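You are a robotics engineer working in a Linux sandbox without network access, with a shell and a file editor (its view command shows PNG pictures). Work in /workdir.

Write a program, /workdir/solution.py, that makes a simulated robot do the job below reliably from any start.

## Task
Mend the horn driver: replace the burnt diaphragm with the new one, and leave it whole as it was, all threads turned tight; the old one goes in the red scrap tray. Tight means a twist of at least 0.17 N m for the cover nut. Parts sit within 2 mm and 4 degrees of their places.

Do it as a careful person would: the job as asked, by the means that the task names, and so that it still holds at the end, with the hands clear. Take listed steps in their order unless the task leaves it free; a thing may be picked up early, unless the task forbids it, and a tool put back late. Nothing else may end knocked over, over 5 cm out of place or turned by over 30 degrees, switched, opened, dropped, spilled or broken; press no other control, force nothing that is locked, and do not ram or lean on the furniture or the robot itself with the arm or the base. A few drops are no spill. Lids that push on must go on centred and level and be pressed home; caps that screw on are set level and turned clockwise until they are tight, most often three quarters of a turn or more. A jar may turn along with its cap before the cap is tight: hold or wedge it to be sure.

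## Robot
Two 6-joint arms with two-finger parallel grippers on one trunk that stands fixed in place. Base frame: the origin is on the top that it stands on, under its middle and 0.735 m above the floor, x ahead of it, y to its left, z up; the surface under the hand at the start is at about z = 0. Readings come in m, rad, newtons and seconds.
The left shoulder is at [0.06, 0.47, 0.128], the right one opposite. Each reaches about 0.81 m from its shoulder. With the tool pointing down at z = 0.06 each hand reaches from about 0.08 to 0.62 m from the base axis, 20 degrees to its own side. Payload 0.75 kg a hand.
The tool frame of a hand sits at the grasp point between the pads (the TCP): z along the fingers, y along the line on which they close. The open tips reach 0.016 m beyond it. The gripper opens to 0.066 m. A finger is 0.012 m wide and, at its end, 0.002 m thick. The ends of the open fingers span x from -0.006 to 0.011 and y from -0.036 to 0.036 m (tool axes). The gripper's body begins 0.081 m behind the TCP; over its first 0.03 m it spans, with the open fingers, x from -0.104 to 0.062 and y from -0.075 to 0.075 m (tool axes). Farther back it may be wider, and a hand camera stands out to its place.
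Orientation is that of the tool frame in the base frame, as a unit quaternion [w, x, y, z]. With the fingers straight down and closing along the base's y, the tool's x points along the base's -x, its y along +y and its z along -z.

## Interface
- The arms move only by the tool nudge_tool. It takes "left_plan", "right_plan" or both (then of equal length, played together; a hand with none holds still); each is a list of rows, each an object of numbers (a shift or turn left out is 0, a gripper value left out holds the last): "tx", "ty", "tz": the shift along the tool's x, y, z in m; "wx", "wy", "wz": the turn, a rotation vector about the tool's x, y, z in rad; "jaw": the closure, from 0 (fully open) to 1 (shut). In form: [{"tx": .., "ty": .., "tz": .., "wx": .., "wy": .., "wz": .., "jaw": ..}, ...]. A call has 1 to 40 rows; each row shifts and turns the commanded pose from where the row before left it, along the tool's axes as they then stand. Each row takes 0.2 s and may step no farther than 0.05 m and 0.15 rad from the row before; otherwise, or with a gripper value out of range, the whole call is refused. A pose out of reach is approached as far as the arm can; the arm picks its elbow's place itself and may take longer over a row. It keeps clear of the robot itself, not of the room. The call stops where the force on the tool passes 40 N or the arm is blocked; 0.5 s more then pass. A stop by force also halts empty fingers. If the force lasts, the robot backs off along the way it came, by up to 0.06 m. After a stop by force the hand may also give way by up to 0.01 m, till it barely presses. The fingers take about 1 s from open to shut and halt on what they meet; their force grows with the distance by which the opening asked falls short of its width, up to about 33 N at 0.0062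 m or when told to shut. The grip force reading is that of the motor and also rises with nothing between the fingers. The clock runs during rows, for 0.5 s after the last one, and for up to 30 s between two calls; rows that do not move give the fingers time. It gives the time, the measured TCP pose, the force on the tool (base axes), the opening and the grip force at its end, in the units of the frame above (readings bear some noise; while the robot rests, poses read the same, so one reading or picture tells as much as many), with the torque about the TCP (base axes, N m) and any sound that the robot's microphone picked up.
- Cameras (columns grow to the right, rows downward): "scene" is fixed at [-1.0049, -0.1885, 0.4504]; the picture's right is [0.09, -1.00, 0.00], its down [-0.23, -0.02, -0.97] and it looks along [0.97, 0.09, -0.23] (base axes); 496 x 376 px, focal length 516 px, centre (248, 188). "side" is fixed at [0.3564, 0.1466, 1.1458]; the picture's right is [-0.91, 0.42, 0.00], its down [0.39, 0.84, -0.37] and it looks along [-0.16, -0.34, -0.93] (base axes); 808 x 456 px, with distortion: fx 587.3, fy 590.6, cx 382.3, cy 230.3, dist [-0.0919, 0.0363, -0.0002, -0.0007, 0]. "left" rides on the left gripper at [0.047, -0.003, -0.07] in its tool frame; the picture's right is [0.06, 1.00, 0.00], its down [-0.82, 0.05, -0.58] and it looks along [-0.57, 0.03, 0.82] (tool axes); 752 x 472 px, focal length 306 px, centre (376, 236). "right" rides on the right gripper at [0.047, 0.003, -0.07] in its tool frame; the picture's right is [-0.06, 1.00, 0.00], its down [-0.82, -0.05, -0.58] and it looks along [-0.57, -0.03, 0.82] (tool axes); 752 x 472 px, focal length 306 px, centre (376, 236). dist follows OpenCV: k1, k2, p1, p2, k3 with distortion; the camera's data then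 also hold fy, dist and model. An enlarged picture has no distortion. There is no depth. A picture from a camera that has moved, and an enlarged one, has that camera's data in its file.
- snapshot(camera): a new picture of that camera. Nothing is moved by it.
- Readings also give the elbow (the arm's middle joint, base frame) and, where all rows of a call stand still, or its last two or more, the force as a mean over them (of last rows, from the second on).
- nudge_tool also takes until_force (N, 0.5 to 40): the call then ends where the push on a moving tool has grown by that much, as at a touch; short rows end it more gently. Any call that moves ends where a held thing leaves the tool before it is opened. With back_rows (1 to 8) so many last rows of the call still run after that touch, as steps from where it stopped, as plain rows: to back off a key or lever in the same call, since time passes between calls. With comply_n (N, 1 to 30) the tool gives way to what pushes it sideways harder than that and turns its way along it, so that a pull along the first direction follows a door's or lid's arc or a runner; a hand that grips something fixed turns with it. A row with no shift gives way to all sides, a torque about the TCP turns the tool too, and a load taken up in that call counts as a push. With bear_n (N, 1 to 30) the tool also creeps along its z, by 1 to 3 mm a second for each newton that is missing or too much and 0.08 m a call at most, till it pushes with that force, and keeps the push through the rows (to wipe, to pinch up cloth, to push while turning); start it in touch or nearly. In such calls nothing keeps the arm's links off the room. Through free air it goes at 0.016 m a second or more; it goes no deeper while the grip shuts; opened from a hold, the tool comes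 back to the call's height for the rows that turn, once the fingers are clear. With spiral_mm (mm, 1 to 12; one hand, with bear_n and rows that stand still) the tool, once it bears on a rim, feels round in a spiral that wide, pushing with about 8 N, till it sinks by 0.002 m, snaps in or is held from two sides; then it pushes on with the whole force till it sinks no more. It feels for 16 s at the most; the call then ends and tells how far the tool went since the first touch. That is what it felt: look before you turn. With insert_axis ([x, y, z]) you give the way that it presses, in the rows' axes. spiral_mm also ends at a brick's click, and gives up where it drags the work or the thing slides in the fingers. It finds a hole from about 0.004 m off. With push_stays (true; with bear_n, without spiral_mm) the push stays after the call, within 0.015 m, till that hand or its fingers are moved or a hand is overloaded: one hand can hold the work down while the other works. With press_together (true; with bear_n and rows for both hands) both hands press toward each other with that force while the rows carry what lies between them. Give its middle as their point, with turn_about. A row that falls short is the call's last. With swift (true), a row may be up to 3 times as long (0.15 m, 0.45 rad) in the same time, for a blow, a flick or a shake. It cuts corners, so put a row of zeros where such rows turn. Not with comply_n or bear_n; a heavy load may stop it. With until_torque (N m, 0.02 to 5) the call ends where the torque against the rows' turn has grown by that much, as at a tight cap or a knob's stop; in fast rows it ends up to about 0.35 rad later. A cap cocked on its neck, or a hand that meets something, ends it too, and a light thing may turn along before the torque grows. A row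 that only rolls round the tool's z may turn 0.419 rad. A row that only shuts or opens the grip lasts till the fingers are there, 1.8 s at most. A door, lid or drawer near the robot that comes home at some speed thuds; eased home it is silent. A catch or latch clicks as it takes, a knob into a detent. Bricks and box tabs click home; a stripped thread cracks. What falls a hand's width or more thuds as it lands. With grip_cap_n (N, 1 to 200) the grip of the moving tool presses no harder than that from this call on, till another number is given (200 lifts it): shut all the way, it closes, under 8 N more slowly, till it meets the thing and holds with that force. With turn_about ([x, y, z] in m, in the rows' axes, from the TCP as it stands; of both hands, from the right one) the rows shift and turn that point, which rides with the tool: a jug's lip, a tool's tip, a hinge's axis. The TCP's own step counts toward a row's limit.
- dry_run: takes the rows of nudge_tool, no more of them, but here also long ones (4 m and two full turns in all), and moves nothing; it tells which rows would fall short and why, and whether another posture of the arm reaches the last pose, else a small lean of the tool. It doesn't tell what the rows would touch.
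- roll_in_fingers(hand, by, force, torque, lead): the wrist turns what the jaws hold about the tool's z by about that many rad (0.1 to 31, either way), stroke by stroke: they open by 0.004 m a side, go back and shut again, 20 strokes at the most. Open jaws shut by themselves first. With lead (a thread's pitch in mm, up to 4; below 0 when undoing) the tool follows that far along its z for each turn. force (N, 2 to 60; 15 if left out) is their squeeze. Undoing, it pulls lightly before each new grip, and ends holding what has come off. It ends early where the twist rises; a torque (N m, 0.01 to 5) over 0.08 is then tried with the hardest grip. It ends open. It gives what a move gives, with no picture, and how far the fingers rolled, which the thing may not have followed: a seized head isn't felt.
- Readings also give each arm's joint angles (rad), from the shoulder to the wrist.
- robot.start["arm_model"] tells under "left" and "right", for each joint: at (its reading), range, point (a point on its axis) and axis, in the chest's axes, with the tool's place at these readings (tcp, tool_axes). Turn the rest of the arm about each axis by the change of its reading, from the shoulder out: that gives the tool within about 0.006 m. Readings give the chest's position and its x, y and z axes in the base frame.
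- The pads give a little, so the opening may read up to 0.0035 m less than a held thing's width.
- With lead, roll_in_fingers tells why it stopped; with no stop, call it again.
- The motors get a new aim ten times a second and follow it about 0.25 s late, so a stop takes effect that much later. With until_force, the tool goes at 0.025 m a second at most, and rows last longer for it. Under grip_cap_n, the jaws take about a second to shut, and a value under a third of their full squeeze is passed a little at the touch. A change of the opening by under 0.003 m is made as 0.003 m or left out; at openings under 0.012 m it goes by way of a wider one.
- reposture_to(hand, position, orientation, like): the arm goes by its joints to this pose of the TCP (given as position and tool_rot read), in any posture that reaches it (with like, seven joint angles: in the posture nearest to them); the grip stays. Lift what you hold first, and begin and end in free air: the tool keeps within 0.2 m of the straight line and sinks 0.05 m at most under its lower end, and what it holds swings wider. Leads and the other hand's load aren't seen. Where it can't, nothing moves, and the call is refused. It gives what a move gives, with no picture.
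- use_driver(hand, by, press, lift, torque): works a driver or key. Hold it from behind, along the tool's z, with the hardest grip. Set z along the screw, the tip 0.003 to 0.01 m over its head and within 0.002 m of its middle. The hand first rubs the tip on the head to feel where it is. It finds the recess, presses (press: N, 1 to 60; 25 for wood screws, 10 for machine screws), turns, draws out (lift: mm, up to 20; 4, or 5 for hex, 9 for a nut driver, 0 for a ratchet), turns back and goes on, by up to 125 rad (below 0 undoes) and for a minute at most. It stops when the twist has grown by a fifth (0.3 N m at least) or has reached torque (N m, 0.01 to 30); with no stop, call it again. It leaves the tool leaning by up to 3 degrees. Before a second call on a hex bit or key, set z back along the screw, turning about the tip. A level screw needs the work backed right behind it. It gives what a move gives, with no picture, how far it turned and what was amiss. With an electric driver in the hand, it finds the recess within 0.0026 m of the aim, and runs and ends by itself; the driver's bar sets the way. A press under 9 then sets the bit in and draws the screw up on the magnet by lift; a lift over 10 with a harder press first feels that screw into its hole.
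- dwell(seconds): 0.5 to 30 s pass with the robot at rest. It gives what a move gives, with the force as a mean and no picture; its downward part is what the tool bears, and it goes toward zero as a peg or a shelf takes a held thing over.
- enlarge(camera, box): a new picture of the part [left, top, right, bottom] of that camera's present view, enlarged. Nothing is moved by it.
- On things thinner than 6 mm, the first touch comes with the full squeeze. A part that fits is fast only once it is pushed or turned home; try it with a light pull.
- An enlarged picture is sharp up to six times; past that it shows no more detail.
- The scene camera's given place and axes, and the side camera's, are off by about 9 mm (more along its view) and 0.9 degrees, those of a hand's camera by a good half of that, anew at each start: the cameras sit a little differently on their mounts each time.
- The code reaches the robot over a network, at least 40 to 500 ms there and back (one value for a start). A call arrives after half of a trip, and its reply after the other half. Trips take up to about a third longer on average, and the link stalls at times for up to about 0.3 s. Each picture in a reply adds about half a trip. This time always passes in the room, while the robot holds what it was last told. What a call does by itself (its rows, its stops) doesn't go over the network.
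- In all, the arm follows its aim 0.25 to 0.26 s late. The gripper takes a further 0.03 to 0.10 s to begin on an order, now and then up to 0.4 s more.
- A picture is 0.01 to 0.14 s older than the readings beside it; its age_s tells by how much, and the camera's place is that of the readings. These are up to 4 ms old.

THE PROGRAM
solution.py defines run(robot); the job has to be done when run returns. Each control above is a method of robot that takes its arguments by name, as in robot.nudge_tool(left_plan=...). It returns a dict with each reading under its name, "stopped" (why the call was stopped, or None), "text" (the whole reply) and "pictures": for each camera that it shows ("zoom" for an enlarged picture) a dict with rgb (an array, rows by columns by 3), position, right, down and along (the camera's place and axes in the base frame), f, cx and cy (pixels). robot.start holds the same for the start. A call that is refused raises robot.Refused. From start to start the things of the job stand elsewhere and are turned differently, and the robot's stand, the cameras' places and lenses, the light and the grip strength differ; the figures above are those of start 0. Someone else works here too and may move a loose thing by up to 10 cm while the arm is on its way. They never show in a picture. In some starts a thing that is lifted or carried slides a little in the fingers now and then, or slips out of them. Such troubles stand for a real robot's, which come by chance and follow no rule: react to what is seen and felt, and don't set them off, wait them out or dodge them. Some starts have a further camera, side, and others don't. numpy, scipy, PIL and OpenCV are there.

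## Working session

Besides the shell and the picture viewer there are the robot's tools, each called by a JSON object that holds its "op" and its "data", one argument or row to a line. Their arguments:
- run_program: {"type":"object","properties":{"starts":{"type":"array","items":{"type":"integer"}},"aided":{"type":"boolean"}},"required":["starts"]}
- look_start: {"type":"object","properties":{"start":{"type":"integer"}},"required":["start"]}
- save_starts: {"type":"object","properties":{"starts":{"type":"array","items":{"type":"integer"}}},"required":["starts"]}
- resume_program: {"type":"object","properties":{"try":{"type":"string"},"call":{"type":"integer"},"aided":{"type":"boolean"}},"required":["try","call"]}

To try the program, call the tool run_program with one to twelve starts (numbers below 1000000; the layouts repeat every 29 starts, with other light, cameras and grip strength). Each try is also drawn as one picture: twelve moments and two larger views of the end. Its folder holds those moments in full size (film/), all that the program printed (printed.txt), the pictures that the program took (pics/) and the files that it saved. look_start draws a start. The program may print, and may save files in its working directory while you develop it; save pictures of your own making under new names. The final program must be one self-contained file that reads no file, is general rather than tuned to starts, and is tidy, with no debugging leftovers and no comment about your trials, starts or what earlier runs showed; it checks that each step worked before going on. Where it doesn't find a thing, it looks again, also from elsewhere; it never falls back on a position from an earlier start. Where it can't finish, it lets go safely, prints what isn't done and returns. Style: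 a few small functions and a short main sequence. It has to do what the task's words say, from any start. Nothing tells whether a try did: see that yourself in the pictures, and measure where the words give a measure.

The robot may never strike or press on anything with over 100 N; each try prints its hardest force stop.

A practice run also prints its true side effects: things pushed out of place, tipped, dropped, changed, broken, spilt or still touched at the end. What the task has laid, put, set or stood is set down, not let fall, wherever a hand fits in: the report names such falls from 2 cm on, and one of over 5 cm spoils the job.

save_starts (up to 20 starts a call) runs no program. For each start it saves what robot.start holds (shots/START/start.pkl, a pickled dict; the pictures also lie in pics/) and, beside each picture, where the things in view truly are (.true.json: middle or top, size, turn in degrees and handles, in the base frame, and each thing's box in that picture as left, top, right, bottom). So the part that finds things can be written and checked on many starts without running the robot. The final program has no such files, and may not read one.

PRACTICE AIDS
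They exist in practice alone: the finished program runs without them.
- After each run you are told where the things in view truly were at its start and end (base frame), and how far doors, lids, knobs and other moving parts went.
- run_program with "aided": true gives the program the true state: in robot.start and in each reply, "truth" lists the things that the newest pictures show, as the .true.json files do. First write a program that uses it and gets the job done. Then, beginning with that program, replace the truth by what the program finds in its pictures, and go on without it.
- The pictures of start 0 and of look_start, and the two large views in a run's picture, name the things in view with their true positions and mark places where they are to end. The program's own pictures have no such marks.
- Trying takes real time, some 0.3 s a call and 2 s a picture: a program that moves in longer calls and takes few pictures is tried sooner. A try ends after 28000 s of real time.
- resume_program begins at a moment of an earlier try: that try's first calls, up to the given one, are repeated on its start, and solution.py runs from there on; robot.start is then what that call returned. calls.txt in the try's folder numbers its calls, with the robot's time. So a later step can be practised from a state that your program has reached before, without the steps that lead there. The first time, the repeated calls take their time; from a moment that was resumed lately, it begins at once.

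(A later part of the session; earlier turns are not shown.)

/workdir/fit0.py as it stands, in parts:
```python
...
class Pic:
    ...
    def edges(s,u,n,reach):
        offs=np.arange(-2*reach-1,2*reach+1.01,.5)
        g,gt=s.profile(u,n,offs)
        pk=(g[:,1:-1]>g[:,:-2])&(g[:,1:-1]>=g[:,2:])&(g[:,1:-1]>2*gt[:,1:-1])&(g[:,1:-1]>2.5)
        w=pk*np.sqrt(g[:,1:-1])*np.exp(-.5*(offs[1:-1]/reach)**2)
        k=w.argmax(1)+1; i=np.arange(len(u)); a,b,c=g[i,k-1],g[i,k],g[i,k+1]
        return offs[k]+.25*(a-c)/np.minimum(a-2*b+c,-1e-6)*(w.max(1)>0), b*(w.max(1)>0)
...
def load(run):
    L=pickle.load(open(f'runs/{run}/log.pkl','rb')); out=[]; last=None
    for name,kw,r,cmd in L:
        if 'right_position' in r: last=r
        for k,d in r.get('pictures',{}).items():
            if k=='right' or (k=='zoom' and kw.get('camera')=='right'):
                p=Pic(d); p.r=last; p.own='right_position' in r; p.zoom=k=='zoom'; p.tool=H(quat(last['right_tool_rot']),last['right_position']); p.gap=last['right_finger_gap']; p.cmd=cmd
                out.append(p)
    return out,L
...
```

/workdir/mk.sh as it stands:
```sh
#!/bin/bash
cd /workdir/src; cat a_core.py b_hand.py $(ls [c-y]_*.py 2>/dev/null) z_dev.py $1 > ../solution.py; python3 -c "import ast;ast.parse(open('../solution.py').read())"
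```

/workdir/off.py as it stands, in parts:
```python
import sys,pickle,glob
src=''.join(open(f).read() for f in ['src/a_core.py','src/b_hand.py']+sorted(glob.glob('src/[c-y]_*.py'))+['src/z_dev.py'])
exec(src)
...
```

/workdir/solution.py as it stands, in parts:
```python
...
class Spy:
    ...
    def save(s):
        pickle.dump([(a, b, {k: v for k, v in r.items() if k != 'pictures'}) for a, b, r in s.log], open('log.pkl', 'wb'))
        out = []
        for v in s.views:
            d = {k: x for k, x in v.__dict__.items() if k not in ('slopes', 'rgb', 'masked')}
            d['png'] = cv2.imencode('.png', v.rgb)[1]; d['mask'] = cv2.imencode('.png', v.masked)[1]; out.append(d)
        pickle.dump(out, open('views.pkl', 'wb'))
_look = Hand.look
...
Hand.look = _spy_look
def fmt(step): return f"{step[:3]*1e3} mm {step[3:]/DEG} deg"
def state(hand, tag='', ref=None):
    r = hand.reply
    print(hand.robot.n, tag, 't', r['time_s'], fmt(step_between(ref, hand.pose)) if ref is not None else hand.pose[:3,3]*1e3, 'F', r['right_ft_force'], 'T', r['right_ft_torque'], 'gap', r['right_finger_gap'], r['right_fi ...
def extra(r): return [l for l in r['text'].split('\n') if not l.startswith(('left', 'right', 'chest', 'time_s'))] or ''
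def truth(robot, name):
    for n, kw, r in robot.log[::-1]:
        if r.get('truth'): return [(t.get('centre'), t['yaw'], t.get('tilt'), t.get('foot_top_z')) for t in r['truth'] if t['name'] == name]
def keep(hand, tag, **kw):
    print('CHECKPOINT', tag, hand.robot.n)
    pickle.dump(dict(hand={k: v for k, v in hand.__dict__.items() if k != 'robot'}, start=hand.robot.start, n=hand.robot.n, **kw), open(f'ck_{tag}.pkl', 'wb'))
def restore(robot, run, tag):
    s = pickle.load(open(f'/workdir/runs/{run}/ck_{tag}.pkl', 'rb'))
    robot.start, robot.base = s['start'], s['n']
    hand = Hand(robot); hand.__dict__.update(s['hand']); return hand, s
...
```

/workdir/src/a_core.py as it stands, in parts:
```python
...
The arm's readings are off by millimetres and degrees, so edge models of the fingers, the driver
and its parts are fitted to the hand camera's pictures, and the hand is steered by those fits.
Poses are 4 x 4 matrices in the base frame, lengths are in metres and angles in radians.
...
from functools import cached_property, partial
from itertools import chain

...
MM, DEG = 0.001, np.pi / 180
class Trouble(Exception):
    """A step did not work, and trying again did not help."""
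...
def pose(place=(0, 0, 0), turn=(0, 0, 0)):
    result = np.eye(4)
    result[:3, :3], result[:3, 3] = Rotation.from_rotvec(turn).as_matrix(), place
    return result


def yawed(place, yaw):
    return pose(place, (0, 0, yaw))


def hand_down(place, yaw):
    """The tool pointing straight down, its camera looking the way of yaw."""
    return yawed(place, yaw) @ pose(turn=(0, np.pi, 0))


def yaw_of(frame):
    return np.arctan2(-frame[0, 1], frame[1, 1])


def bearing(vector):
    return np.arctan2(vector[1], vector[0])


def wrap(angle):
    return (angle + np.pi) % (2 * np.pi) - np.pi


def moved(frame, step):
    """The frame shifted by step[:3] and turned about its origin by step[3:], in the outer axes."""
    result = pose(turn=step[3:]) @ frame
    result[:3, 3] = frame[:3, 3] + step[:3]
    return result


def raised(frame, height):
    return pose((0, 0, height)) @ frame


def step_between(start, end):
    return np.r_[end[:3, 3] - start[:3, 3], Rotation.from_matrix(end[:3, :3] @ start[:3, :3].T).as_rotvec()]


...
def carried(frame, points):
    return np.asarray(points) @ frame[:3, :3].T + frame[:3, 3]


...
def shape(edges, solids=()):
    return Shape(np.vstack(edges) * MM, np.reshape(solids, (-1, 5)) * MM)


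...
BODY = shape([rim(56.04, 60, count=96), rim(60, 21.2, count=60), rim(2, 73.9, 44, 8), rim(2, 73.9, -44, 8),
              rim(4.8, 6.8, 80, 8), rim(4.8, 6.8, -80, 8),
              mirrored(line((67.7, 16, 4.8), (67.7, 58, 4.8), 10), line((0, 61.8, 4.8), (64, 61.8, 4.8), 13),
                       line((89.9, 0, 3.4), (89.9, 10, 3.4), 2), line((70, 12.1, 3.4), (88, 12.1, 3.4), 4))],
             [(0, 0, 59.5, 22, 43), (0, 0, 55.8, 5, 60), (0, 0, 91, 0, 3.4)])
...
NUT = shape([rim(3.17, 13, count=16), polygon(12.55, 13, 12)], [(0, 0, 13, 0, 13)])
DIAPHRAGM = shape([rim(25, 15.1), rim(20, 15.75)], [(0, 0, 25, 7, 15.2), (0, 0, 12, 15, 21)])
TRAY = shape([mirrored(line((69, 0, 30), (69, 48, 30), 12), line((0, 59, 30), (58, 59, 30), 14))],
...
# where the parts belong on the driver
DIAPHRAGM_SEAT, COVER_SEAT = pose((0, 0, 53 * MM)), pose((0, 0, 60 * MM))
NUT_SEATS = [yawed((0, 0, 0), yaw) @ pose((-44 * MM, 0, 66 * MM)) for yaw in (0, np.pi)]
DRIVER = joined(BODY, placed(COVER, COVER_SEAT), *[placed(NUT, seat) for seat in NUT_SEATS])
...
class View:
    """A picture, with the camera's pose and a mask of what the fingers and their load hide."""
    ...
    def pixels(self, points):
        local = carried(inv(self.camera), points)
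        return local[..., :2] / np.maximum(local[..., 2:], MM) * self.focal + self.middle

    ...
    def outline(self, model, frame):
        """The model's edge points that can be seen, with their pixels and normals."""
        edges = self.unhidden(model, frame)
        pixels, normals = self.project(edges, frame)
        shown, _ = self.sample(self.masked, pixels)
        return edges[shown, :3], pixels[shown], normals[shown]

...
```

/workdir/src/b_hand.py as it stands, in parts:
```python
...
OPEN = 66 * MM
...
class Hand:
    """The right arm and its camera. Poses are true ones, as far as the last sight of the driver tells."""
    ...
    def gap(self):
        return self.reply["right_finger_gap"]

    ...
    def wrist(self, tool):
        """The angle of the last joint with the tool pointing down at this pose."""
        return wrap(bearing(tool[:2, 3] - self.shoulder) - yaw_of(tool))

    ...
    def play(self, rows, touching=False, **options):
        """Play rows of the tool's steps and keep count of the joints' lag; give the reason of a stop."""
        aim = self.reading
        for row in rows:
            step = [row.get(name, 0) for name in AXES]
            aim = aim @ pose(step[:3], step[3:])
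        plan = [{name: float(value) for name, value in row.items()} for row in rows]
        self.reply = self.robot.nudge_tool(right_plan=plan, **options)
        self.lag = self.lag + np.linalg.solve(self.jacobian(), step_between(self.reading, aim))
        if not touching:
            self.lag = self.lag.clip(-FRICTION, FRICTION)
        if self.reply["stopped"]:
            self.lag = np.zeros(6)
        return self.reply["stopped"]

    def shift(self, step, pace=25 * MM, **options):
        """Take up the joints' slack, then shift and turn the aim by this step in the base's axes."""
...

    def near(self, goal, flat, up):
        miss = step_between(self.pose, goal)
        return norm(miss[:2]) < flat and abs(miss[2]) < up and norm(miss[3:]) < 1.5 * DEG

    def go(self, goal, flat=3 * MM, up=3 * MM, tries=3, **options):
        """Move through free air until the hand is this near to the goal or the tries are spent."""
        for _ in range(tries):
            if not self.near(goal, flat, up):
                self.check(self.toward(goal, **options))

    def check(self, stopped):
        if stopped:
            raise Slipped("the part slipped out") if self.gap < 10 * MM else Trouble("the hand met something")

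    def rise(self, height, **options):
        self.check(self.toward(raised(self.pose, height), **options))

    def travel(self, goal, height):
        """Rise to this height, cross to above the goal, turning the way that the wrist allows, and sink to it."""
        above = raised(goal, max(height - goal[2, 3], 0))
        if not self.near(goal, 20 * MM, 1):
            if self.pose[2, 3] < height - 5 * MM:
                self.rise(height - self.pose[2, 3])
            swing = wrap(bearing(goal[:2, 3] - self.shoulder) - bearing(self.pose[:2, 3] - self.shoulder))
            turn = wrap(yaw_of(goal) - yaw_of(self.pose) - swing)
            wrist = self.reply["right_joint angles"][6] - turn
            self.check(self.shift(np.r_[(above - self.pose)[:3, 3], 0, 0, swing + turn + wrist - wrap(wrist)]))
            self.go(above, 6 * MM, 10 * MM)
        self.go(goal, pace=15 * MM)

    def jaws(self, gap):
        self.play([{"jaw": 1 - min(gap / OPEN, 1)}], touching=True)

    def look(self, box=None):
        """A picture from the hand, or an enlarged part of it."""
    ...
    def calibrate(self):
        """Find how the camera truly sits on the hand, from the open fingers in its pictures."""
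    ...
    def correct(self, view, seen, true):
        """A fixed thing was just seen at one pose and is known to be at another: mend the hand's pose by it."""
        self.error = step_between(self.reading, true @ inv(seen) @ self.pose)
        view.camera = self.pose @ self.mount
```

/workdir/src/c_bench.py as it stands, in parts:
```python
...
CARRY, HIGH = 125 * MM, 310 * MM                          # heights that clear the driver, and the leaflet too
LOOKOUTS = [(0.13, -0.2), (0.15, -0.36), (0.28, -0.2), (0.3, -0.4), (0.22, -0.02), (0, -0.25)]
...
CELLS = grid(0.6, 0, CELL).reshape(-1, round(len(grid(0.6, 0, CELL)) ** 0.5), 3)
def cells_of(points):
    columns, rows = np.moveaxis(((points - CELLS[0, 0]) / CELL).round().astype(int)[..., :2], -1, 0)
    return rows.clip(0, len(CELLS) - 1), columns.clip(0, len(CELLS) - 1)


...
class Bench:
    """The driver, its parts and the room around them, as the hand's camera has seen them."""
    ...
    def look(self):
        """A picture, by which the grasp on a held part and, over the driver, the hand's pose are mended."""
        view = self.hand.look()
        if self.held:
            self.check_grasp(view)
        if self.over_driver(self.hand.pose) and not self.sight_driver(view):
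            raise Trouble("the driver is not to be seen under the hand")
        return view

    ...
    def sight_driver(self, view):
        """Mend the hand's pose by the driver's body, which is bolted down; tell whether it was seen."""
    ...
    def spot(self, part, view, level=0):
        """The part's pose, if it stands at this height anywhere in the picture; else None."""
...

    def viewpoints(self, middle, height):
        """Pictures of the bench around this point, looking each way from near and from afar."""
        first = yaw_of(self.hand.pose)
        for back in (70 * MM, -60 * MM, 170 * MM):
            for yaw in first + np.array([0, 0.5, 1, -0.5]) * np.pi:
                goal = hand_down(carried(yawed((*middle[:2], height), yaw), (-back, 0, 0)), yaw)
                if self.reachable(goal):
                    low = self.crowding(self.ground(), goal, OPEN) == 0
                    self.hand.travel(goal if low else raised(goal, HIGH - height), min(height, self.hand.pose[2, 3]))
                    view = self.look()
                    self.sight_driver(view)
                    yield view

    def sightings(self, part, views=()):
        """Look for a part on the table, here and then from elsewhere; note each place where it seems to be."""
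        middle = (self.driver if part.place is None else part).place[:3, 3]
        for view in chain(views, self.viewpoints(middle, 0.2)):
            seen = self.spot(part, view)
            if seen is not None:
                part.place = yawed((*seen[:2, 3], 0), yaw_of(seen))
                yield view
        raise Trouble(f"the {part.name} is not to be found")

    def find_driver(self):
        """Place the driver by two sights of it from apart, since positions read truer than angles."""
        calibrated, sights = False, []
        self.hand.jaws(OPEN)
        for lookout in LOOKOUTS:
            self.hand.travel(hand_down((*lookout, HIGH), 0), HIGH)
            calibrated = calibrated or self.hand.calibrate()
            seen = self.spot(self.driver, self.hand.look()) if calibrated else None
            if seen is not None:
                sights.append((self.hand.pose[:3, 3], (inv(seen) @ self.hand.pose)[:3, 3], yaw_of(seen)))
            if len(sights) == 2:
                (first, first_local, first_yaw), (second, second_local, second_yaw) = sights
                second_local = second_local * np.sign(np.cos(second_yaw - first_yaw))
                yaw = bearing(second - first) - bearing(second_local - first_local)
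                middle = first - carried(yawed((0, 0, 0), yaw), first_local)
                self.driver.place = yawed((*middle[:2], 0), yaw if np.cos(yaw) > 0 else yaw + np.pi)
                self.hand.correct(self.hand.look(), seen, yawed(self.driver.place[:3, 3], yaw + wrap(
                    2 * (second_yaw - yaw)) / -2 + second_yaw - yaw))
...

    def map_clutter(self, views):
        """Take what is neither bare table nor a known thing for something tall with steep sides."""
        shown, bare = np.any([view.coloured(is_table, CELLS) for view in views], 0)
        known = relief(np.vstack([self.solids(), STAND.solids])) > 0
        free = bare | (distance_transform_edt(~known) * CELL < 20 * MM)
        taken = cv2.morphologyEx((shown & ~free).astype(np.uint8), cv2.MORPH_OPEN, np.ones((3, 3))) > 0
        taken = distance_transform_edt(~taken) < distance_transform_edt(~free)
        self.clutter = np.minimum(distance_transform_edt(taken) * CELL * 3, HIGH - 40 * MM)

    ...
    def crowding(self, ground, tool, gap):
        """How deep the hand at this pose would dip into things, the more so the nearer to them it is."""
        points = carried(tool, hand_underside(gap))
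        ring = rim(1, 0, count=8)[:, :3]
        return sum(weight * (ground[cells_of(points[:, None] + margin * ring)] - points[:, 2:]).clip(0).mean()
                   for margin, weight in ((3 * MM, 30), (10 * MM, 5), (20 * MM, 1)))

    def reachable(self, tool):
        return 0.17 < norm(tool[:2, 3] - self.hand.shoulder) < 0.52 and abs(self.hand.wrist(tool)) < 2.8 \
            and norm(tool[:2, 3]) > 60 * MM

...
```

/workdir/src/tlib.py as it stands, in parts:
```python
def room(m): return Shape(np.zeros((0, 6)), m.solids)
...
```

View /workdir/start0/pics/000_side.png

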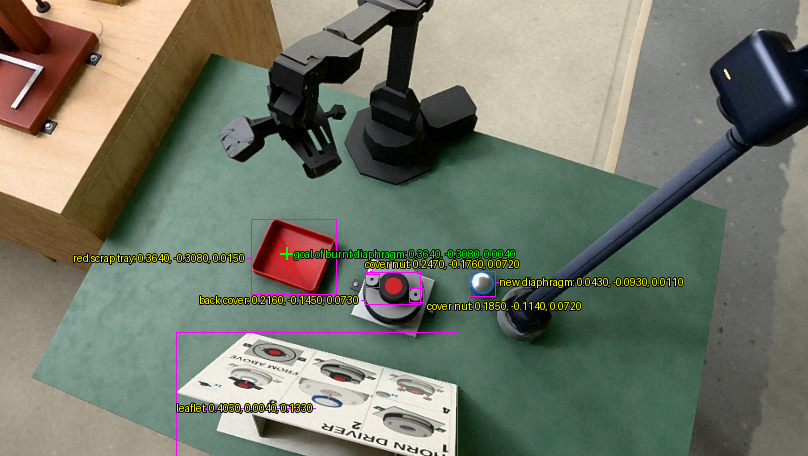

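View /workdir/start0/pics/000_right.png

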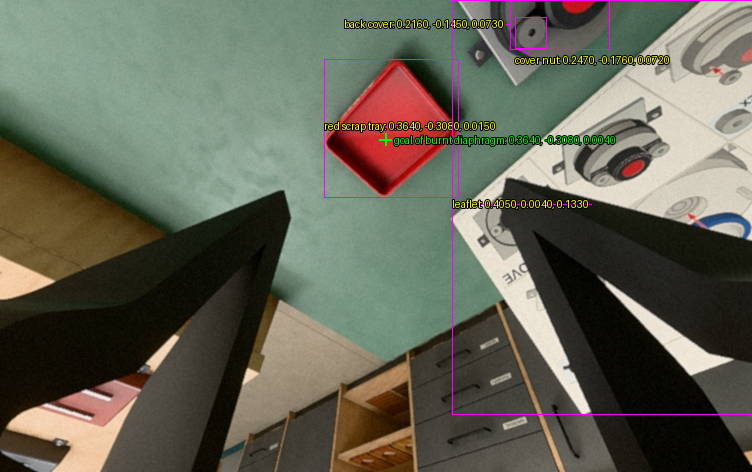

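```bash
cd /workdir && python3 - <<'EOF'
import re
p='src/b_hand.py'; s=open(p).read()
a=s.index('    def travel(self, goal, height):'); b=s.index('    def jaws(self, gap):')
s=s[:a]+'''    def crossing(self, goal):
        """The level step to above or below the goal, turning the way that the wrist allows."""
        swing = wrap(bearing(goal[:2, 3] - self.shoulder) - bearing(self.pose[:2, 3] - self.shoulder))
        turn = swing + self.reply["right_joint angles"][6] - self.wrist(goal)
        return np.r_[(goal - self.pose)[:2, 3], 0, 0, 0, turn + wrap(yaw_of(goal) - yaw_of(self.pose) - turn)]

    def travel(self, goal, height):
        """Rise to this height, cross to above the goal and sink to it."""
        above = raised(goal, max(height - goal[2, 3], 0))
        if not self.near(goal, 20 * MM, 1, 20 * DEG):
            if self.pose[2, 3] < above[2, 3] - 5 * MM:
                self.rise(above[2, 3] - self.pose[2, 3])
            self.check(self.shift(self.crossing(goal) + np.r_[0, 0, above[2, 3] - self.pose[2, 3], 0, 0, 0]))
            self.go(above, 6 * MM, 10 * MM)
        self.go(goal, pace=15 * MM)

'''+s[b:]
s=s.replace('''    def near(self, goal, flat, up):
        miss = step_between(self.pose, goal)
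        return norm(miss[:2]) < flat and abs(miss[2]) < up and norm(miss[3:]) < 1.5 * DEG''','''    def near(self, goal, flat, up, angle=1.5 * DEG):
        miss = step_between(self.pose, goal)
        return norm(miss[:2]) < flat and abs(miss[2]) < up and norm(miss[3:]) < angle''')
open(p,'w').write(s)

p='src/c_bench.py'; s=open(p).read()
a=s.index('    def viewpoints(self, middle, height):'); b=s.index('    def map_clutter(self, views):')
s=s[:a]+'''    def viewpoints(self, middle, height):
        """Pictures of the bench around this point, looking each way from near and from afar."""
        first = yaw_of(self.hand.pose)
        for back in (70 * MM, -60 * MM, 170 * MM):
            for yaw in first + np.array([0, 0.5, 1, -0.5]) * np.pi:
                goal = hand_down(carried(yawed((*middle[:2], height), yaw), (-back, 0, 0)), yaw)
                if self.reachable(goal) and self.crowding(self.ground(), goal, OPEN) == 0:
                    self.travel(goal)
                    view = self.hand.look()
                    self.sight_driver(view)
                    yield view

    def find(self, part, views=()):
        """Look for a part on the table, in these pictures and then from elsewhere, and note where it is."""
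        last = self.driver.place if part.place is None else part.place
        for view in chain(views, self.viewpoints(last[:3, 3], 0.18), self.viewpoints(last[:3, 3], HIGH)):
            seen = self.spot(part, view)
            if seen is not None:
                part.place = yawed((*seen[:2, 3], 0), yaw_of(last) + wrap(2 * (yaw_of(seen) - yaw_of(last))) / 2)
                return
        raise Trouble(f"the {part.name} is not to be found")

    def find_driver(self):
        """Place the driver by two sights of it from apart, since positions read truer than angles."""
        calibrated, read, local = False, [], []
        self.hand.jaws(OPEN)
        for lookout in LOOKOUTS:
            self.hand.travel(hand_down((*lookout, HIGH), 0), HIGH)
            calibrated = calibrated or self.hand.calibrate()
            view = self.hand.look()
            seen = self.spot(self.driver, view) if calibrated else None
            if seen is not None:
                if read and seen[:, 0] @ self.driver.place[:, 0] < 0:
                    seen = seen @ HALF_TURN
                self.driver.place = seen
                read.append(self.hand.pose[:3, 3])
                local.append(carried(inv(seen), read[-1]))
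            if len(read) == 2:
                yaw = bearing(read[1] - read[0]) - bearing(local[1] - local[0])
                middle = carried(yawed(np.mean(read, 0), yaw), -np.mean(local, 0))
                self.driver.place = yawed((*middle[:2], 0), yaw)
                return self.hand.correct(view, seen, self.driver.place)
        raise Trouble("the driver is not to be found")

    def survey(self):
        """Find the driver, the new diaphragm and the tray, and map whatever else stands on the table."""
        self.find_driver()
        for part, seat in zip((self.old, self.cover, *self.nuts), (DIAPHRAGM_SEAT, COVER_SEAT, *NUT_SEATS)):
            part.place = self.seat(seat)
        views = list(islice(self.viewpoints(self.driver.place[:3, 3], HIGH), 4))
        self.map_clutter(views)
        for part in (self.new, self.tray):
            self.find(part, views)
        self.map_clutter(views)

'''+s[b:]
s=s.replace('''    def reachable(self, tool):''','''    def travel(self, goal):
        """Go to the goal by the lowest way that has room."""
        ground, start, step = self.ground(), self.hand.pose, self.hand.crossing(goal)

        def cost(height):
            way = [raised(moved(start, share * step), height - start[2, 3]) for share in np.linspace(0, 1, 12)]
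            return sum(self.crowding(ground, tool, self.hand.gap) for tool in way) + 0.01 * height
        self.hand.travel(goal, min(np.linspace(CARRY, HIGH, 6), key=cost))

    def reachable(self, tool):''')
open(p,'w').write(s)

p='src/a_core.py'; s=open(p).read()
s=s.replace("from itertools import chain","from itertools import chain, islice")
s=s.replace('''DIAPHRAGM_SEAT, COVER_SEAT = pose((0, 0, 53 * MM)), pose((0, 0, 60 * MM))
NUT_SEATS = [yawed((0, 0, 0), yaw) @ pose((-44 * MM, 0, 66 * MM)) for yaw in (0, np.pi)]''','''HALF_TURN = yawed((0, 0, 0), np.pi)
DIAPHRAGM_SEAT, COVER_SEAT = pose((0, 0, 53 * MM)), pose((0, 0, 60 * MM))
NUT_SEATS = [turn @ pose((-44 * MM, 0, 66 * MM)) for turn in (np.eye(4), HALF_TURN)]''')
open(p,'w').write(s)
EOF
cat > src/z_dev.py <<'EOF'


# ---- development only
import pickle, time, sys, traceback
np.set_printoptions(precision=2, suppress=True, linewidth=170)
class Spy:
    def __init__(s, robot):
        s.robot, s.start, s.Refused, s.log, s.base, s.views, s.fits = robot, robot.start, robot.Refused, [('start', {}, robot.start)], 0, [], []
    def __getattr__(s, name):
        def call(**kw):
            r = getattr(s.robot, name)(**kw); s.log.append((name, kw, r))
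            if name == 'nudge_tool' and (r['stopped'] or extra(r)): print('  !', s.n, r['stopped'], extra(r), r['right_ft_force'], r['right_finger_gap'])
            return r
        return call
    @property
    def n(s): return s.base + len(s.log) - 1
    def save(s):
        pickle.dump([(a, b, {k: v for k, v in r.items() if k != 'pictures'}) for a, b, r in s.log], open('log.pkl', 'wb'))
        out = []
        for v in s.views:
            d = {k: x for k, x in v.__dict__.items() if k not in ('slopes', 'grain', 'rgb', 'masked')}
            d['png'] = cv2.imencode('.png', v.rgb)[1]; d['mask'] = cv2.imencode('.png', v.masked)[1]; out.append(d)
        pickle.dump(out, open('views.pkl', 'wb'))
_look = Hand.look
def _spy_look(self, *a, **k):
    v = _look(self, *a, **k); r = self.robot
    v.k, v.truth, v.gap, v.mount, v.camera0, v.fits = r.n, r.log[-1][2].get('truth'), self.gap, self.mount, v.camera, []; r.views.append(v); return v
Hand.look = _spy_look
def mname(m):
    for n in ('COVER', 'NUT', 'DIAPHRAGM', 'TRAY', 'DRIVER'):
        if m.edges.shape == globals()[n].edges.shape and np.allclose(m.edges, globals()[n].edges): return n
    return 'BODY' if m.edges.shape == BODY.edges.shape else 'other'
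QUIET = False
_locate = View.locate
def _spy_locate(self, model, guess, flat, *a, **k):
    f, m = _locate(self, model, guess, flat, *a, **k); who = sys._getframe(1).f_code.co_name
    if hasattr(self, 'fits'): self.fits.append((mname(model), inv(self.camera) @ f, m, who))
    if not QUIET and (who != 'sight_driver' or m < 0.85 or flat > 4): print('   ', getattr(self, 'k', ''), who, mname(model), flat, round(m, 2), fmt(step_between(guess, f)), 'at', f[:3, 3]*1e3)
    return f, m
View.locate = _spy_locate
def fmt(step): return f"{step[:3]*1e3} mm {step[3:]/DEG} deg"
def state(hand, tag='', ref=None):
    r = hand.reply
    print(hand.robot.n, tag, 't', r['time_s'], fmt(step_between(ref, hand.pose)) if ref is not None else hand.pose[:3,3]*1e3, 'yaw', round(yaw_of(hand.pose)/DEG), 'F', r['right_ft_force'], 'gap', r['right_finger_gap'], 'err', fmt(hand.error))
def extra(r): return [l for l in r['text'].split('\n') if not l.startswith(('left', 'right', 'chest', 'time_s'))] or ''
def truth(robot, name):
    for n, kw, r in robot.log[::-1]:
        if r.get('truth'): return [(t.get('centre'), t['yaw'], t.get('tilt'), t.get('foot_top_z')) for t in r['truth'] if t['name'] == name]
def trace(owner, name):
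    get, put = (owner.get, owner.__setitem__) if isinstance(owner, dict) else (partial(getattr, owner), partial(setattr, owner))
    f = get(name)
    def g(*a, **k):
        hand = a[0] if isinstance(a[0], Hand) else a[0].hand
        try: out = f(*a, **k)
        except Exception as e:
            state(hand, f'{name} RAISED {e!r}'); raise
        state(hand, name + ' ' + ' '.join(x.name for x in a if isinstance(x, Part)) + ('' if out is None or isinstance(out, (np.ndarray, View)) else f' -> {out}')); return out
    put(name, g)
def keep(bench, tag):
    hand = bench.hand; robot = hand.robot; print('CHECKPOINT', tag, robot.n)
    data = lambda o: {k: v for k, v in o.__dict__.items() if isinstance(v, (np.ndarray, dict, float, int, tuple, type(None)))}
    start = {k: v for k, v in robot.start.items()}
    h = data(hand); h['reply'] = {k: v for k, v in hand.reply.items() if k != 'pictures'}
    pickle.dump(dict(hand=h, start=start, n=robot.n, bench=data(bench), parts={p.name: {k: v for k, v in data(p).items() if k not in ('model', 'paint', 'period', 'width', 'grip')} for p in [bench.driver] + bench.parts}), open(f'ck_{tag}.pkl', 'wb'))
def restore(robot, run, tag):
    s = pickle.load(open(f'/workdir/runs/{run}/ck_{tag}.pkl', 'rb'))
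    robot.start, robot.base = s['start'], s['n']
    hand = Hand(robot); hand.__dict__.update(s['hand']); bench = Bench(hand); bench.__dict__.update(s['bench'])
    for p in [bench.driver] + bench.parts: p.__dict__.update(s['parts'][p.name])
    return bench
def run(robot):
    spy = Spy(robot)
    try: main(spy)
    except Exception: traceback.print_exc(file=sys.stdout)
    finally: spy.save()
EOF
cat > src/t7.py <<'EOF'
def main(robot):
    bench = Bench(Hand(robot)); trace(Hand, 'calibrate'); trace(Bench, 'find_driver'); trace(Bench, 'find'); trace(Bench, 'travel')
    t0 = time.process_time()
    try: bench.survey()
    finally: keep(bench, 'survey')
    print('cpu', time.process_time() - t0)
    for p in (bench.driver, bench.new, bench.tray): print(p.name, p.place[:3, 3]*1e3, yaw_of(p.place)/DEG)
EOF
rm src/t[1-6].py src/tlib.py; ./mk.sh t7.py; python3 -c "
exec(open('solution.py').read()); print(CELLS.shape, CELLS[0,0], CELLS[1,0], CELLS[0,1], cells_of(np.array([[0.1,-0.2,0]])), CELLS[cells_of(np.array([[0.1,-0.2,0]]))])"; nproc; free -g
```

```text
(239, 239, 3) [-0.59 -0.59 -0.  ] [-0.59 -0.59 -0.  ] [-0.59 -0.59 -0.  ] (array([79]), array([139])) [[ 0.1 -0.2 -0. ]]
2
               total        used        free      shared  buff/cache   available
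Mem:               3           0           3           0           0           3
Swap:              0           0           0
```

{"op": "run_program", "data": {
  "starts": [0,7,18,26],
  "aided": true
}}

```text
start 0: the program ran to its end; ended at 46 s after 19 calls; force stops 0; side effects: none; picture: runs/014_start0/film.png
truly, at the start (base frame, m): new diaphragm middle [0.043, -0.093, 0.011], turned -90.0 degrees; back cover middle [0.216, -0.145, 0.073], turned -45.0 degrees; cover nut middle [0.185, -0.114, 0.072], turned -45.0 degrees; cover nut middle [0.247, -0.176, 0.072], turned -45.0 degrees; red scrap tray top [0.364, -0.308, 0.004], turned -45.0 degrees; red scrap tray middle [0.364, -0.308, 0.015], turned -45.0 degrees; leaflet middle [0.405, 0.004, 0.133], turned -39.0 degrees
truly, at the end (base frame, m): new diaphragm middle [0.043, -0.093, 0.011], turned -90.0 degrees; back cover middle [0.216, -0.145, 0.073], turned -45.0 degrees; cover nut middle [0.185, -0.114, 0.072], turned -45.0 degrees; cover nut middle [0.247, -0.176, 0.072], turned -45.0 degrees; red scrap tray top [0.364, -0.308, 0.004], turned -45.0 degrees; leaflet middle [0.405, 0.004, 0.133], turned -39.0 degrees; red scrap tray middle [0.364, -0.308, 0.015], turned -45.0 degrees
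4 calibrate  -> True t 3.4 [ 127.8 -201.5  312.9] yaw 0 F [0.3, -0.4, 2.4] gap 0.066 err [0. 0. 0.] mm [0. 0. 0.] deg
    5 spot DRIVER 6 0.84 [-1.27  0.07 -1.84] mm [-0.59  1.38 -0.19] deg at [ 209.03 -156.43   -1.84]
    7 spot DRIVER 6 0.86 [-1.97 -0.54 -0.95] mm [-0.15  1.6  -0.23] deg at [ 216.93 -149.34   -0.95]
7 find_driver  t 13.7 [ 149.15 -363.17  310.69] yaw 3 F [1.2, 1.8, 2.5] gap 0.066 err [ 0.25 -1.87 -1.61] mm [ 0.19 -1.6   3.34] deg
9 travel  t 26.9 [ 143.05 -149.47  309.19] yaw 3 F [-1.5, -5.4, -5.1] gap 0.066 err [ 0.25 -1.87 -1.61] mm [ 0.19 -1.6   3.34] deg
12 travel  t 31.7 [ 217.85 -215.66  308.71] yaw 94 F [-2.4, -4.5, -3.8] gap 0.066 err [-1.05  1.84 -0.29] mm [ 0.71 -1.24  3.21] deg
    13 sight_driver BODY 4 0.83 [0.25 4.52 1.31] mm [ 0.23  0.09 -0.19] deg at [ 213.64 -141.79    1.31]
    13 sight_driver BODY 24 0.84 [0.25 4.57 1.32] mm [ 0.32  0.1  -0.2 ] deg at [ 213.64 -141.74    1.32]
15 travel  t 36.5 [ 284.8  -142.3   309.91] yaw -177 F [2.1, 1.3, 0.1] gap 0.066 err [-1.6  -1.   -1.19] mm [ 0.39 -1.33  3.42] deg
18 travel  t 45.8 [210.82 -75.18 311.12] yaw -87 F [-1.4, -2.3, 0.4] gap 0.066 err [-3.68 -1.58  0.22] mm [ 0.35 -1.63  3.48] deg
    19 sight_driver BODY 4 0.84 [-0.06 -2.45 -0.3 ] mm [-0.67  0.24  0.13] deg at [ 213.33 -148.76   -0.3 ]
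    19 sight_driver BODY 24 0.84 [-0.06 -2.59 -0.43] mm [-0.82  0.26  0.16] deg at [ 213.33 -148.9    -0.43]
    16 spot DIAPHRAGM 6 0.76 [-0.03  0.71  2.34] mm [0.33 0.18 0.02] deg at [ 42.22 -95.67   2.34]
19 find new diaphragm t 45.8 [209.75 -76.38 312.24] yaw -87 F [-1.4, -2.3, 0.4] gap 0.066 err [-4.75 -2.78  1.34] mm [ 1.01 -1.88  3.34] deg
    16 spot TRAY 6 0.54 [10.73 13.2  -8.48] mm [4.12 1.46 7.4 ] deg at [ 340.48 -288.18   -8.48]
    19 spot TRAY 6 1.0 [ 1.2   0.66 -2.81] mm [1.13 0.08 3.14] deg at [ 363.45 -305.72   -2.81]
19 find scrap tray t 45.8 [209.75 -76.38 312.24] yaw -87 F [-1.4, -2.3, 0.4] gap 0.066 err [-4.75 -2.78  1.34] mm [ 1.01 -1.88  3.34] deg
CHECKPOINT survey 19
cpu 22.034037525000002
driver [ 213.39 -146.31    0.  ] -44.89273351096229
new diaphragm [ 42.22 -95.67   0.  ] 0.016542776318020126
scrap tray [ 363.45 -305.72    0.  ] -44.86512586735565

start 7: the program ran to its end; ended at 143 s after 27 calls; force stops 0; side effects: none; picture: runs/014_start7/film.png
truly, at the start (base frame, m): new diaphragm middle [0.018, -0.1, 0.011], turned -148.0 degrees; back cover middle [0.145, -0.074, 0.073], turned -45.0 degrees; cover nut middle [0.114, -0.043, 0.072], turned -45.0 degrees; cover nut middle [0.176, -0.105, 0.072], turned -45.0 degrees; red scrap tray top [0.293, -0.237, 0.004], turned -45.0 degrees; red scrap tray middle [0.293, -0.237, 0.015], turned -45.0 degrees
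truly, at the end (base frame, m): new diaphragm middle [0.018, -0.1, 0.011], turned -148.0 degrees; back cover middle [0.145, -0.074, 0.073], turned -45.0 degrees; cover nut middle [0.114, -0.043, 0.072], turned -45.0 degrees; cover nut middle [0.176, -0.105, 0.072], turned -45.0 degrees; red scrap tray top [0.293, -0.237, 0.004], turned -45.0 degrees; red scrap tray middle [0.293, -0.237, 0.015], turned -45.0 degrees
5 calibrate  -> True t 5.0 [ 130.9 -198.4  307.5] yaw 0 F [-1.1, -4.3, -3.3] gap 0.0659 err [0. 0. 0.] mm [0. 0. 0.] deg
    6 spot DRIVER 6 0.87 [-4.08 -1.22  2.07] mm [-0.2   3.42 -0.39] deg at [129.32 -82.12   2.07]
    8 spot DRIVER 6 0.84 [-5.28 -4.35  9.  ] mm [ 1.31  2.91 -0.29] deg at [138.42 -68.65   9.  ]
    8 spot DRIVER 6 0.16 [ 3.33 -0.57 -7.64] mm [-3.76 -1.49  3.35] deg at [ 237.03 -232.37   -7.64]
    8 spot DRIVER 6 0.16 [3.48 5.59 9.23] mm [ 3.29 -1.16 10.12] deg at [ 259.68 -266.21    9.23]
    11 spot DRIVER 6 0.33 [ 12.56  -3.28 -15.11] mm [-5.6   2.18 -0.79] deg at [611.86 -81.08 -15.11]
    11 spot DRIVER 6 0.16 [  7.78   7.77 -15.33] mm [ 4.7  -0.84  4.7 ] deg at [ 379.58 -152.53  -15.33]
    11 spot DRIVER 6 0.19 [  2.33   0.55 -11.52] mm [-1.6  -0.17 -1.93] deg at [346.63 -34.75 -11.52]
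    14 spot DRIVER 6 0.22 [  8.42  18.16 -17.49] mm [1.77 0.51 2.38] deg at [ 412.12 -146.84  -17.49]
    14 spot DRIVER 6 0.16 [ 4.72 -9.26 11.94] mm [ 1.42 -2.39 -6.29] deg at [ 295.92 -221.76   11.94]
    14 spot DRIVER 6 0.18 [-32.65   7.14  24.19] mm [-1.73  8.87  0.47] deg at [ 601.05 -525.36   24.19]
    22 spot DRIVER 6 0.2 [ 0.73 -4.55  0.13] mm [-4.37  1.28  0.96] deg at [ 249.83 -224.65    0.13]
    22 spot DRIVER 6 0.19 [  2.    -5.77 -14.75] mm [4.64 0.48 1.06] deg at [ 273.6  -258.37  -14.75]
    22 spot DRIVER 6 0.17 [-0.18  3.18 -8.92] mm [ 1.3  -0.25  6.29] deg at [331.42 -44.42  -8.92]
    27 spot DRIVER 6 0.29 [ 8.99 -8.24 -0.16] mm [-4.07 -5.51 -4.45] deg at [ 348.49 -211.14   -0.16]
    27 spot DRIVER 6 0.29 [ 2.02 -2.23 -9.88] mm [-2.54  8.05  4.8 ] deg at [324.02 -82.63  -9.88]
    27 spot DRIVER 6 0.17 [ 6.84  6.69 -6.87] mm [ 4.33 -1.18 -1.43] deg at [ 226.34 -253.71   -6.87]
27 find_driver RAISED Trouble('the driver is not to be found') t 142.7 [  -0.5 -250.4  307.8] yaw 0 F [0.7, -2.0, -2.8] gap 0.0659 err [0. 0. 0.] mm [0. 0. 0.] deg
CHECKPOINT survey 27
Traceback (most recent call last):
  File "solution.py", line 787, in run
    try: main(spy)
         ~~~~^^^^^
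  File "solution.py", line 793, in main
    try: bench.survey()
         ~~~~~~~~~~~~^^
  File "solution.py", line 653, in survey
    self.find_driver()
    ~~~~~~~~~~~~~~~~^^
  File "solution.py", line 768, in g
    try: out = f(*a, **k)
               ~^^^^^^^^^
  File "solution.py", line 649, in find_driver
    raise Trouble("the driver is not to be found")
<run_path>.Trouble: the driver is not to be found

start 18: the program ran to its end; ended at 51 s after 23 calls; force stops 0; side effects: none; picture: runs/014_start18/film.png
truly, at the start (base frame, m): new diaphragm middle [0.109, -0.026, 0.011], turned 1.0 degrees; back cover middle [0.216, -0.145, 0.073], turned -45.0 degrees; cover nut middle [0.185, -0.114, 0.072], turned -45.0 degrees; cover nut middle [0.247, -0.176, 0.072], turned -45.0 degrees; red scrap tray top [0.364, -0.308, 0.004], turned -45.0 degrees; red scrap tray middle [0.364, -0.308, 0.015], turned -45.0 degrees
truly, at the end (base frame, m): new diaphragm middle [0.109, -0.026, 0.011], turned 1.0 degrees; back cover middle [0.216, -0.145, 0.073], turned -45.0 degrees; cover nut middle [0.185, -0.114, 0.072], turned -45.0 degrees; cover nut middle [0.247, -0.176, 0.072], turned -45.0 degrees; red scrap tray top [0.364, -0.308, 0.004], turned -45.0 degrees; leaflet middle [0.456, -0.008, 0.133], turned -42.0 degrees; red scrap tray middle [0.364, -0.308, 0.015], turned -45.0 degrees
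6 calibrate  -> True t 6.2 [ 128.9 -199.4  308.7] yaw 0 F [-1.7, -4.0, -2.7] gap 0.066 err [0. 0. 0.] mm [0. 0. 0.] deg
    7 spot DRIVER 6 0.87 [-2.19  2.26 -0.39] mm [1.28 2.89 3.26] deg at [ 184.21 -129.64   -0.39]
    9 spot DRIVER 6 0.91 [-4.82 -3.83 10.4 ] mm [2.43 1.73 3.36] deg at [ 173.58 -123.43   10.4 ]
9 find_driver  t 16.6 [ 151.1  -363.58  307.59] yaw -6 F [2.3, 2.0, 3.1] gap 0.066 err [ 0.2  -1.48 -1.61] mm [-2.47 -1.68 -5.69] deg
12 travel  t 33.1 [ 135.9  -133.88  308.59] yaw -6 F [-1.2, 1.3, -3.1] gap 0.066 err [ 0.2  -1.48 -1.61] mm [-2.47 -1.68 -5.69] deg
15 travel  t 37.8 [ 199.65 -212.43  310.01] yaw 85 F [3.8, 5.1, 3.5] gap 0.066 err [-1.55  2.57 -2.29] mm [-1.81 -2.22 -5.62] deg
19 travel  t 43.4 [ 276.16 -149.89  309.78] yaw 174 F [-3.3, -4.9, -5.4] gap 0.066 err [-3.64 -0.49 -3.32] mm [-1.98 -2.08 -5.53] deg
22 travel  t 50.4 [ 266.4  -146.99  308.11] yaw -6 F [5.2, 7.0, 5.2] gap 0.066 err [-6.1   1.41 -1.89] mm [-2.53 -1.95 -5.62] deg
    16 spot DIAPHRAGM 6 0.94 [-0.21  1.05  0.01] mm [ 0.8  -0.3   0.02] deg at [ 98.03 -23.53   0.01]
23 find new diaphragm t 50.4 [ 260.74 -142.08  309.44] yaw -6 F [5.2, 7.0, 5.2] gap 0.066 err [-11.76   6.32  -0.56] mm [-2.9  -2.86 -5.26] deg
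    13 spot TRAY 6 1.0 [-1.6  -4.71 -2.22] mm [ 0.45  0.55 -2.3 ] deg at [ 354.14 -304.29   -2.22]
    13 spot TRAY 6 0.69 [-7.58  6.55  0.73] mm [-1.78  0.66 -2.99] deg at [ 320.66 -273.03    0.73]
23 find scrap tray t 50.4 [ 260.74 -142.08  309.44] yaw -6 F [5.2, 7.0, 5.2] gap 0.066 err [-11.76   6.32  -0.56] mm [-2.9  -2.86 -5.26] deg
CHECKPOINT survey 23
cpu 22.275371689
driver [ 205.55 -141.81    0.  ] -44.331234504495214
new diaphragm [ 98.03 -23.53   0.  ] 0.022636982619457797
scrap tray [ 320.66 -273.03    0.  ] -45.00098803818705

start 26: the program ran to its end; ended at 57 s after 22 calls; force stops 0; side effects: none; picture: runs/014_start26/film.png
truly, at the start (base frame, m): new diaphragm middle [0.357, -0.153, 0.011], turned 130.0 degrees; back cover middle [0.216, -0.145, 0.073], turned -45.0 degrees; cover nut middle [0.185, -0.114, 0.072], turned -45.0 degrees; cover nut middle [0.247, -0.176, 0.072], turned -45.0 degrees; red scrap tray top [0.364, -0.308, 0.004], turned -45.0 degrees; red scrap tray middle [0.364, -0.308, 0.015], turned -45.0 degrees; leaflet middle [0.4, 0.039, 0.133], turned -47.0 degrees
truly, at the end (base frame, m): new diaphragm middle [0.357, -0.153, 0.011], turned 130.0 degrees; back cover middle [0.216, -0.145, 0.073], turned -45.0 degrees; cover nut middle [0.185, -0.114, 0.072], turned -45.0 degrees; cover nut middle [0.247, -0.176, 0.072], turned -45.0 degrees; red scrap tray top [0.364, -0.308, 0.004], turned -45.0 degrees; leaflet middle [0.4, 0.039, 0.133], turned -47.0 degrees; red scrap tray middle [0.364, -0.308, 0.015], turned -45.0 degrees
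6 calibrate  -> True t 6.4 [ 129.8 -200.   308.2] yaw 0 F [0.6, 0.1, -2.4] gap 0.066 err [0. 0. 0.] mm [0. 0. 0.] deg
    7 spot DRIVER 6 0.88 [-0.11  1.85 -0.54] mm [ 0.72  0.7  -0.19] deg at [ 204.69 -135.65   -0.54]
    9 spot DRIVER 6 0.91 [-2.01 -2.24  4.68] mm [ 0.9   0.06 -0.45] deg at [ 202.69 -134.14    4.68]
9 find_driver  t 19.3 [ 152.32 -362.8   306.8 ] yaw -2 F [0.4, 3.1, 3.7] gap 0.066 err [ 0.12 -0.9  -1.2 ] mm [-0.9  -0.04 -1.92] deg
12 travel  t 36.4 [ 140.82 -138.1   309.3 ] yaw -2 F [1.5, 5.6, 2.0] gap 0.066 err [ 0.12 -0.9  -1.2 ] mm [-0.9  -0.04 -1.92] deg
14 travel  t 40.8 [ 209.38 -210.46  311.21] yaw 88 F [0.8, 3.1, 1.6] gap 0.066 err [0.08 0.04 0.21] mm [-0.74 -0.36 -2.29] deg
18 travel  t 48.2 [ 282.51 -145.46  308.48] yaw 177 F [4.4, 6.5, 3.2] gap 0.066 err [-2.19 -1.26 -1.22] mm [-0.99 -0.22 -2.09] deg
21 travel  t 56.3 [ 269.24 -144.06  309.24] yaw -2 F [5.3, 8.2, 5.9] gap 0.066 err [-3.56  0.64 -0.16] mm [-1.12 -0.38 -1.96] deg
    13 spot DIAPHRAGM 6 0.97 [ 1.18  1.29 -1.5 ] mm [0.28 0.34 0.02] deg at [ 352.56 -149.12   -1.5 ]
22 find new diaphragm t 56.3 [ 263.88 -140.41  310.64] yaw -2 F [5.3, 8.2, 5.9] gap 0.066 err [-8.92  4.29  1.24] mm [-1.37 -1.32 -1.88] deg
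    13 spot TRAY 6 1.0 [-0.16 -3.94 -2.29] mm [ 0.56  0.54 -2.43] deg at [ 358.72 -304.35   -2.29]
22 find scrap tray t 56.3 [ 263.88 -140.41  310.64] yaw -2 F [5.3, 8.2, 5.9] gap 0.066 err [-8.92  4.29  1.24] mm [-1.37 -1.32 -1.88] deg
CHECKPOINT survey 22
cpu 21.794323686
driver [ 210.54 -141.64    0.  ] -44.36178201777319
new diaphragm [ 352.56 -149.12    0.  ] 0.016432060883099883
scrap tray [ 358.72 -304.35    0.  ] -44.42668444235509
```

```bash
cd /workdir && cat > off.py <<'EOF'
import sys,pickle,glob
src=''.join(open(f).read() for f in ['src/a_core.py','src/b_hand.py']+sorted(glob.glob('src/[c-s]_*.py'))+['src/z_dev.py'])
exec(src)
def views(run):
    out={}
    for d in pickle.load(open(f'runs/{run}/views.pkl','rb')):
        v=View.__new__(View); v.__dict__.update(d); v.rgb=cv2.imdecode(d['png'],1); v.masked=cv2.imdecode(d['mask'],0); out[v.k]=v
    return out
def log(run): return pickle.load(open(f'runs/{run}/log.pkl','rb'))
class Fake: pass
def bench_of(run,tag): return restore(Fake(),run,tag)
def draw(v,items=None,gamma=1,scale=1):
    im=(255*(v.rgb[...,::-1]/255.)**gamma).astype(np.uint8)
    if scale!=1: im=cv2.resize(im,None,fx=scale,fy=scale,interpolation=cv2.INTER_CUBIC)
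    txt=''
    if items is None:
        items=[(globals()[n],v.camera@f) for n,f,m,w in v.fits if n!='other']; txt=' '.join(f'{n[:3]}{m:.2f}' for n,f,m,w in v.fits)
    for k,it in enumerate(items):
        u=v.outline(*it)[1] if isinstance(it,tuple) else v.pixels(it)
        for a in np.round((u+.5)*scale-.5).astype(int): cv2.circle(im,tuple(map(int,a)),1,[(0,255,0),(0,0,255),(255,255,0),(255,0,255),(0,255,255)][k%5],-1)
    cv2.putText(im,f'{v.k} {txt}',(5,20),0,.7,(0,255,255),2)
    return im
def sheet(ims,cols=2,scale=1,name='v/a.png'):
    ims=[cv2.resize(i,None,fx=scale,fy=scale,interpolation=cv2.INTER_AREA) for i in ims]
    h=max(i.shape[0] for i in ims); w=max(i.shape[1] for i in ims); o=np.zeros((h*-(-len(ims)//cols),w*cols,3),np.uint8)
    for k,i in enumerate(ims): o[k//cols*h:k//cols*h+i.shape[0],k%cols*w:k%cols*w+i.shape[1]]=i
    cv2.imwrite(name,o)
def ground_pic(b,scale=3):
    g=b.ground(); im=cv2.applyColorMap((np.sqrt(g/0.4).clip(0,1)*255).astype(np.uint8),cv2.COLORMAP_JET)
    im=im[10:170,90:239]
    return cv2.resize(np.ascontiguousarray(im[::-1]),None,fx=scale,fy=scale,interpolation=cv2.INTER_NEAREST)
EOF
python3 - <<'EOF'
exec(open('off.py').read())
ims=[ground_pic(bench_of(f'014_start{s}','survey')) for s in (0,18,26)]
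V=views('014_start18'); 
ims+=[cv2.resize(draw(V[k]),None,fx=.6,fy=.6,interpolation=cv2.INTER_AREA) for k in (13,16,20)]
sheet(ims,3)
EOF
```

```text
(no output)
```

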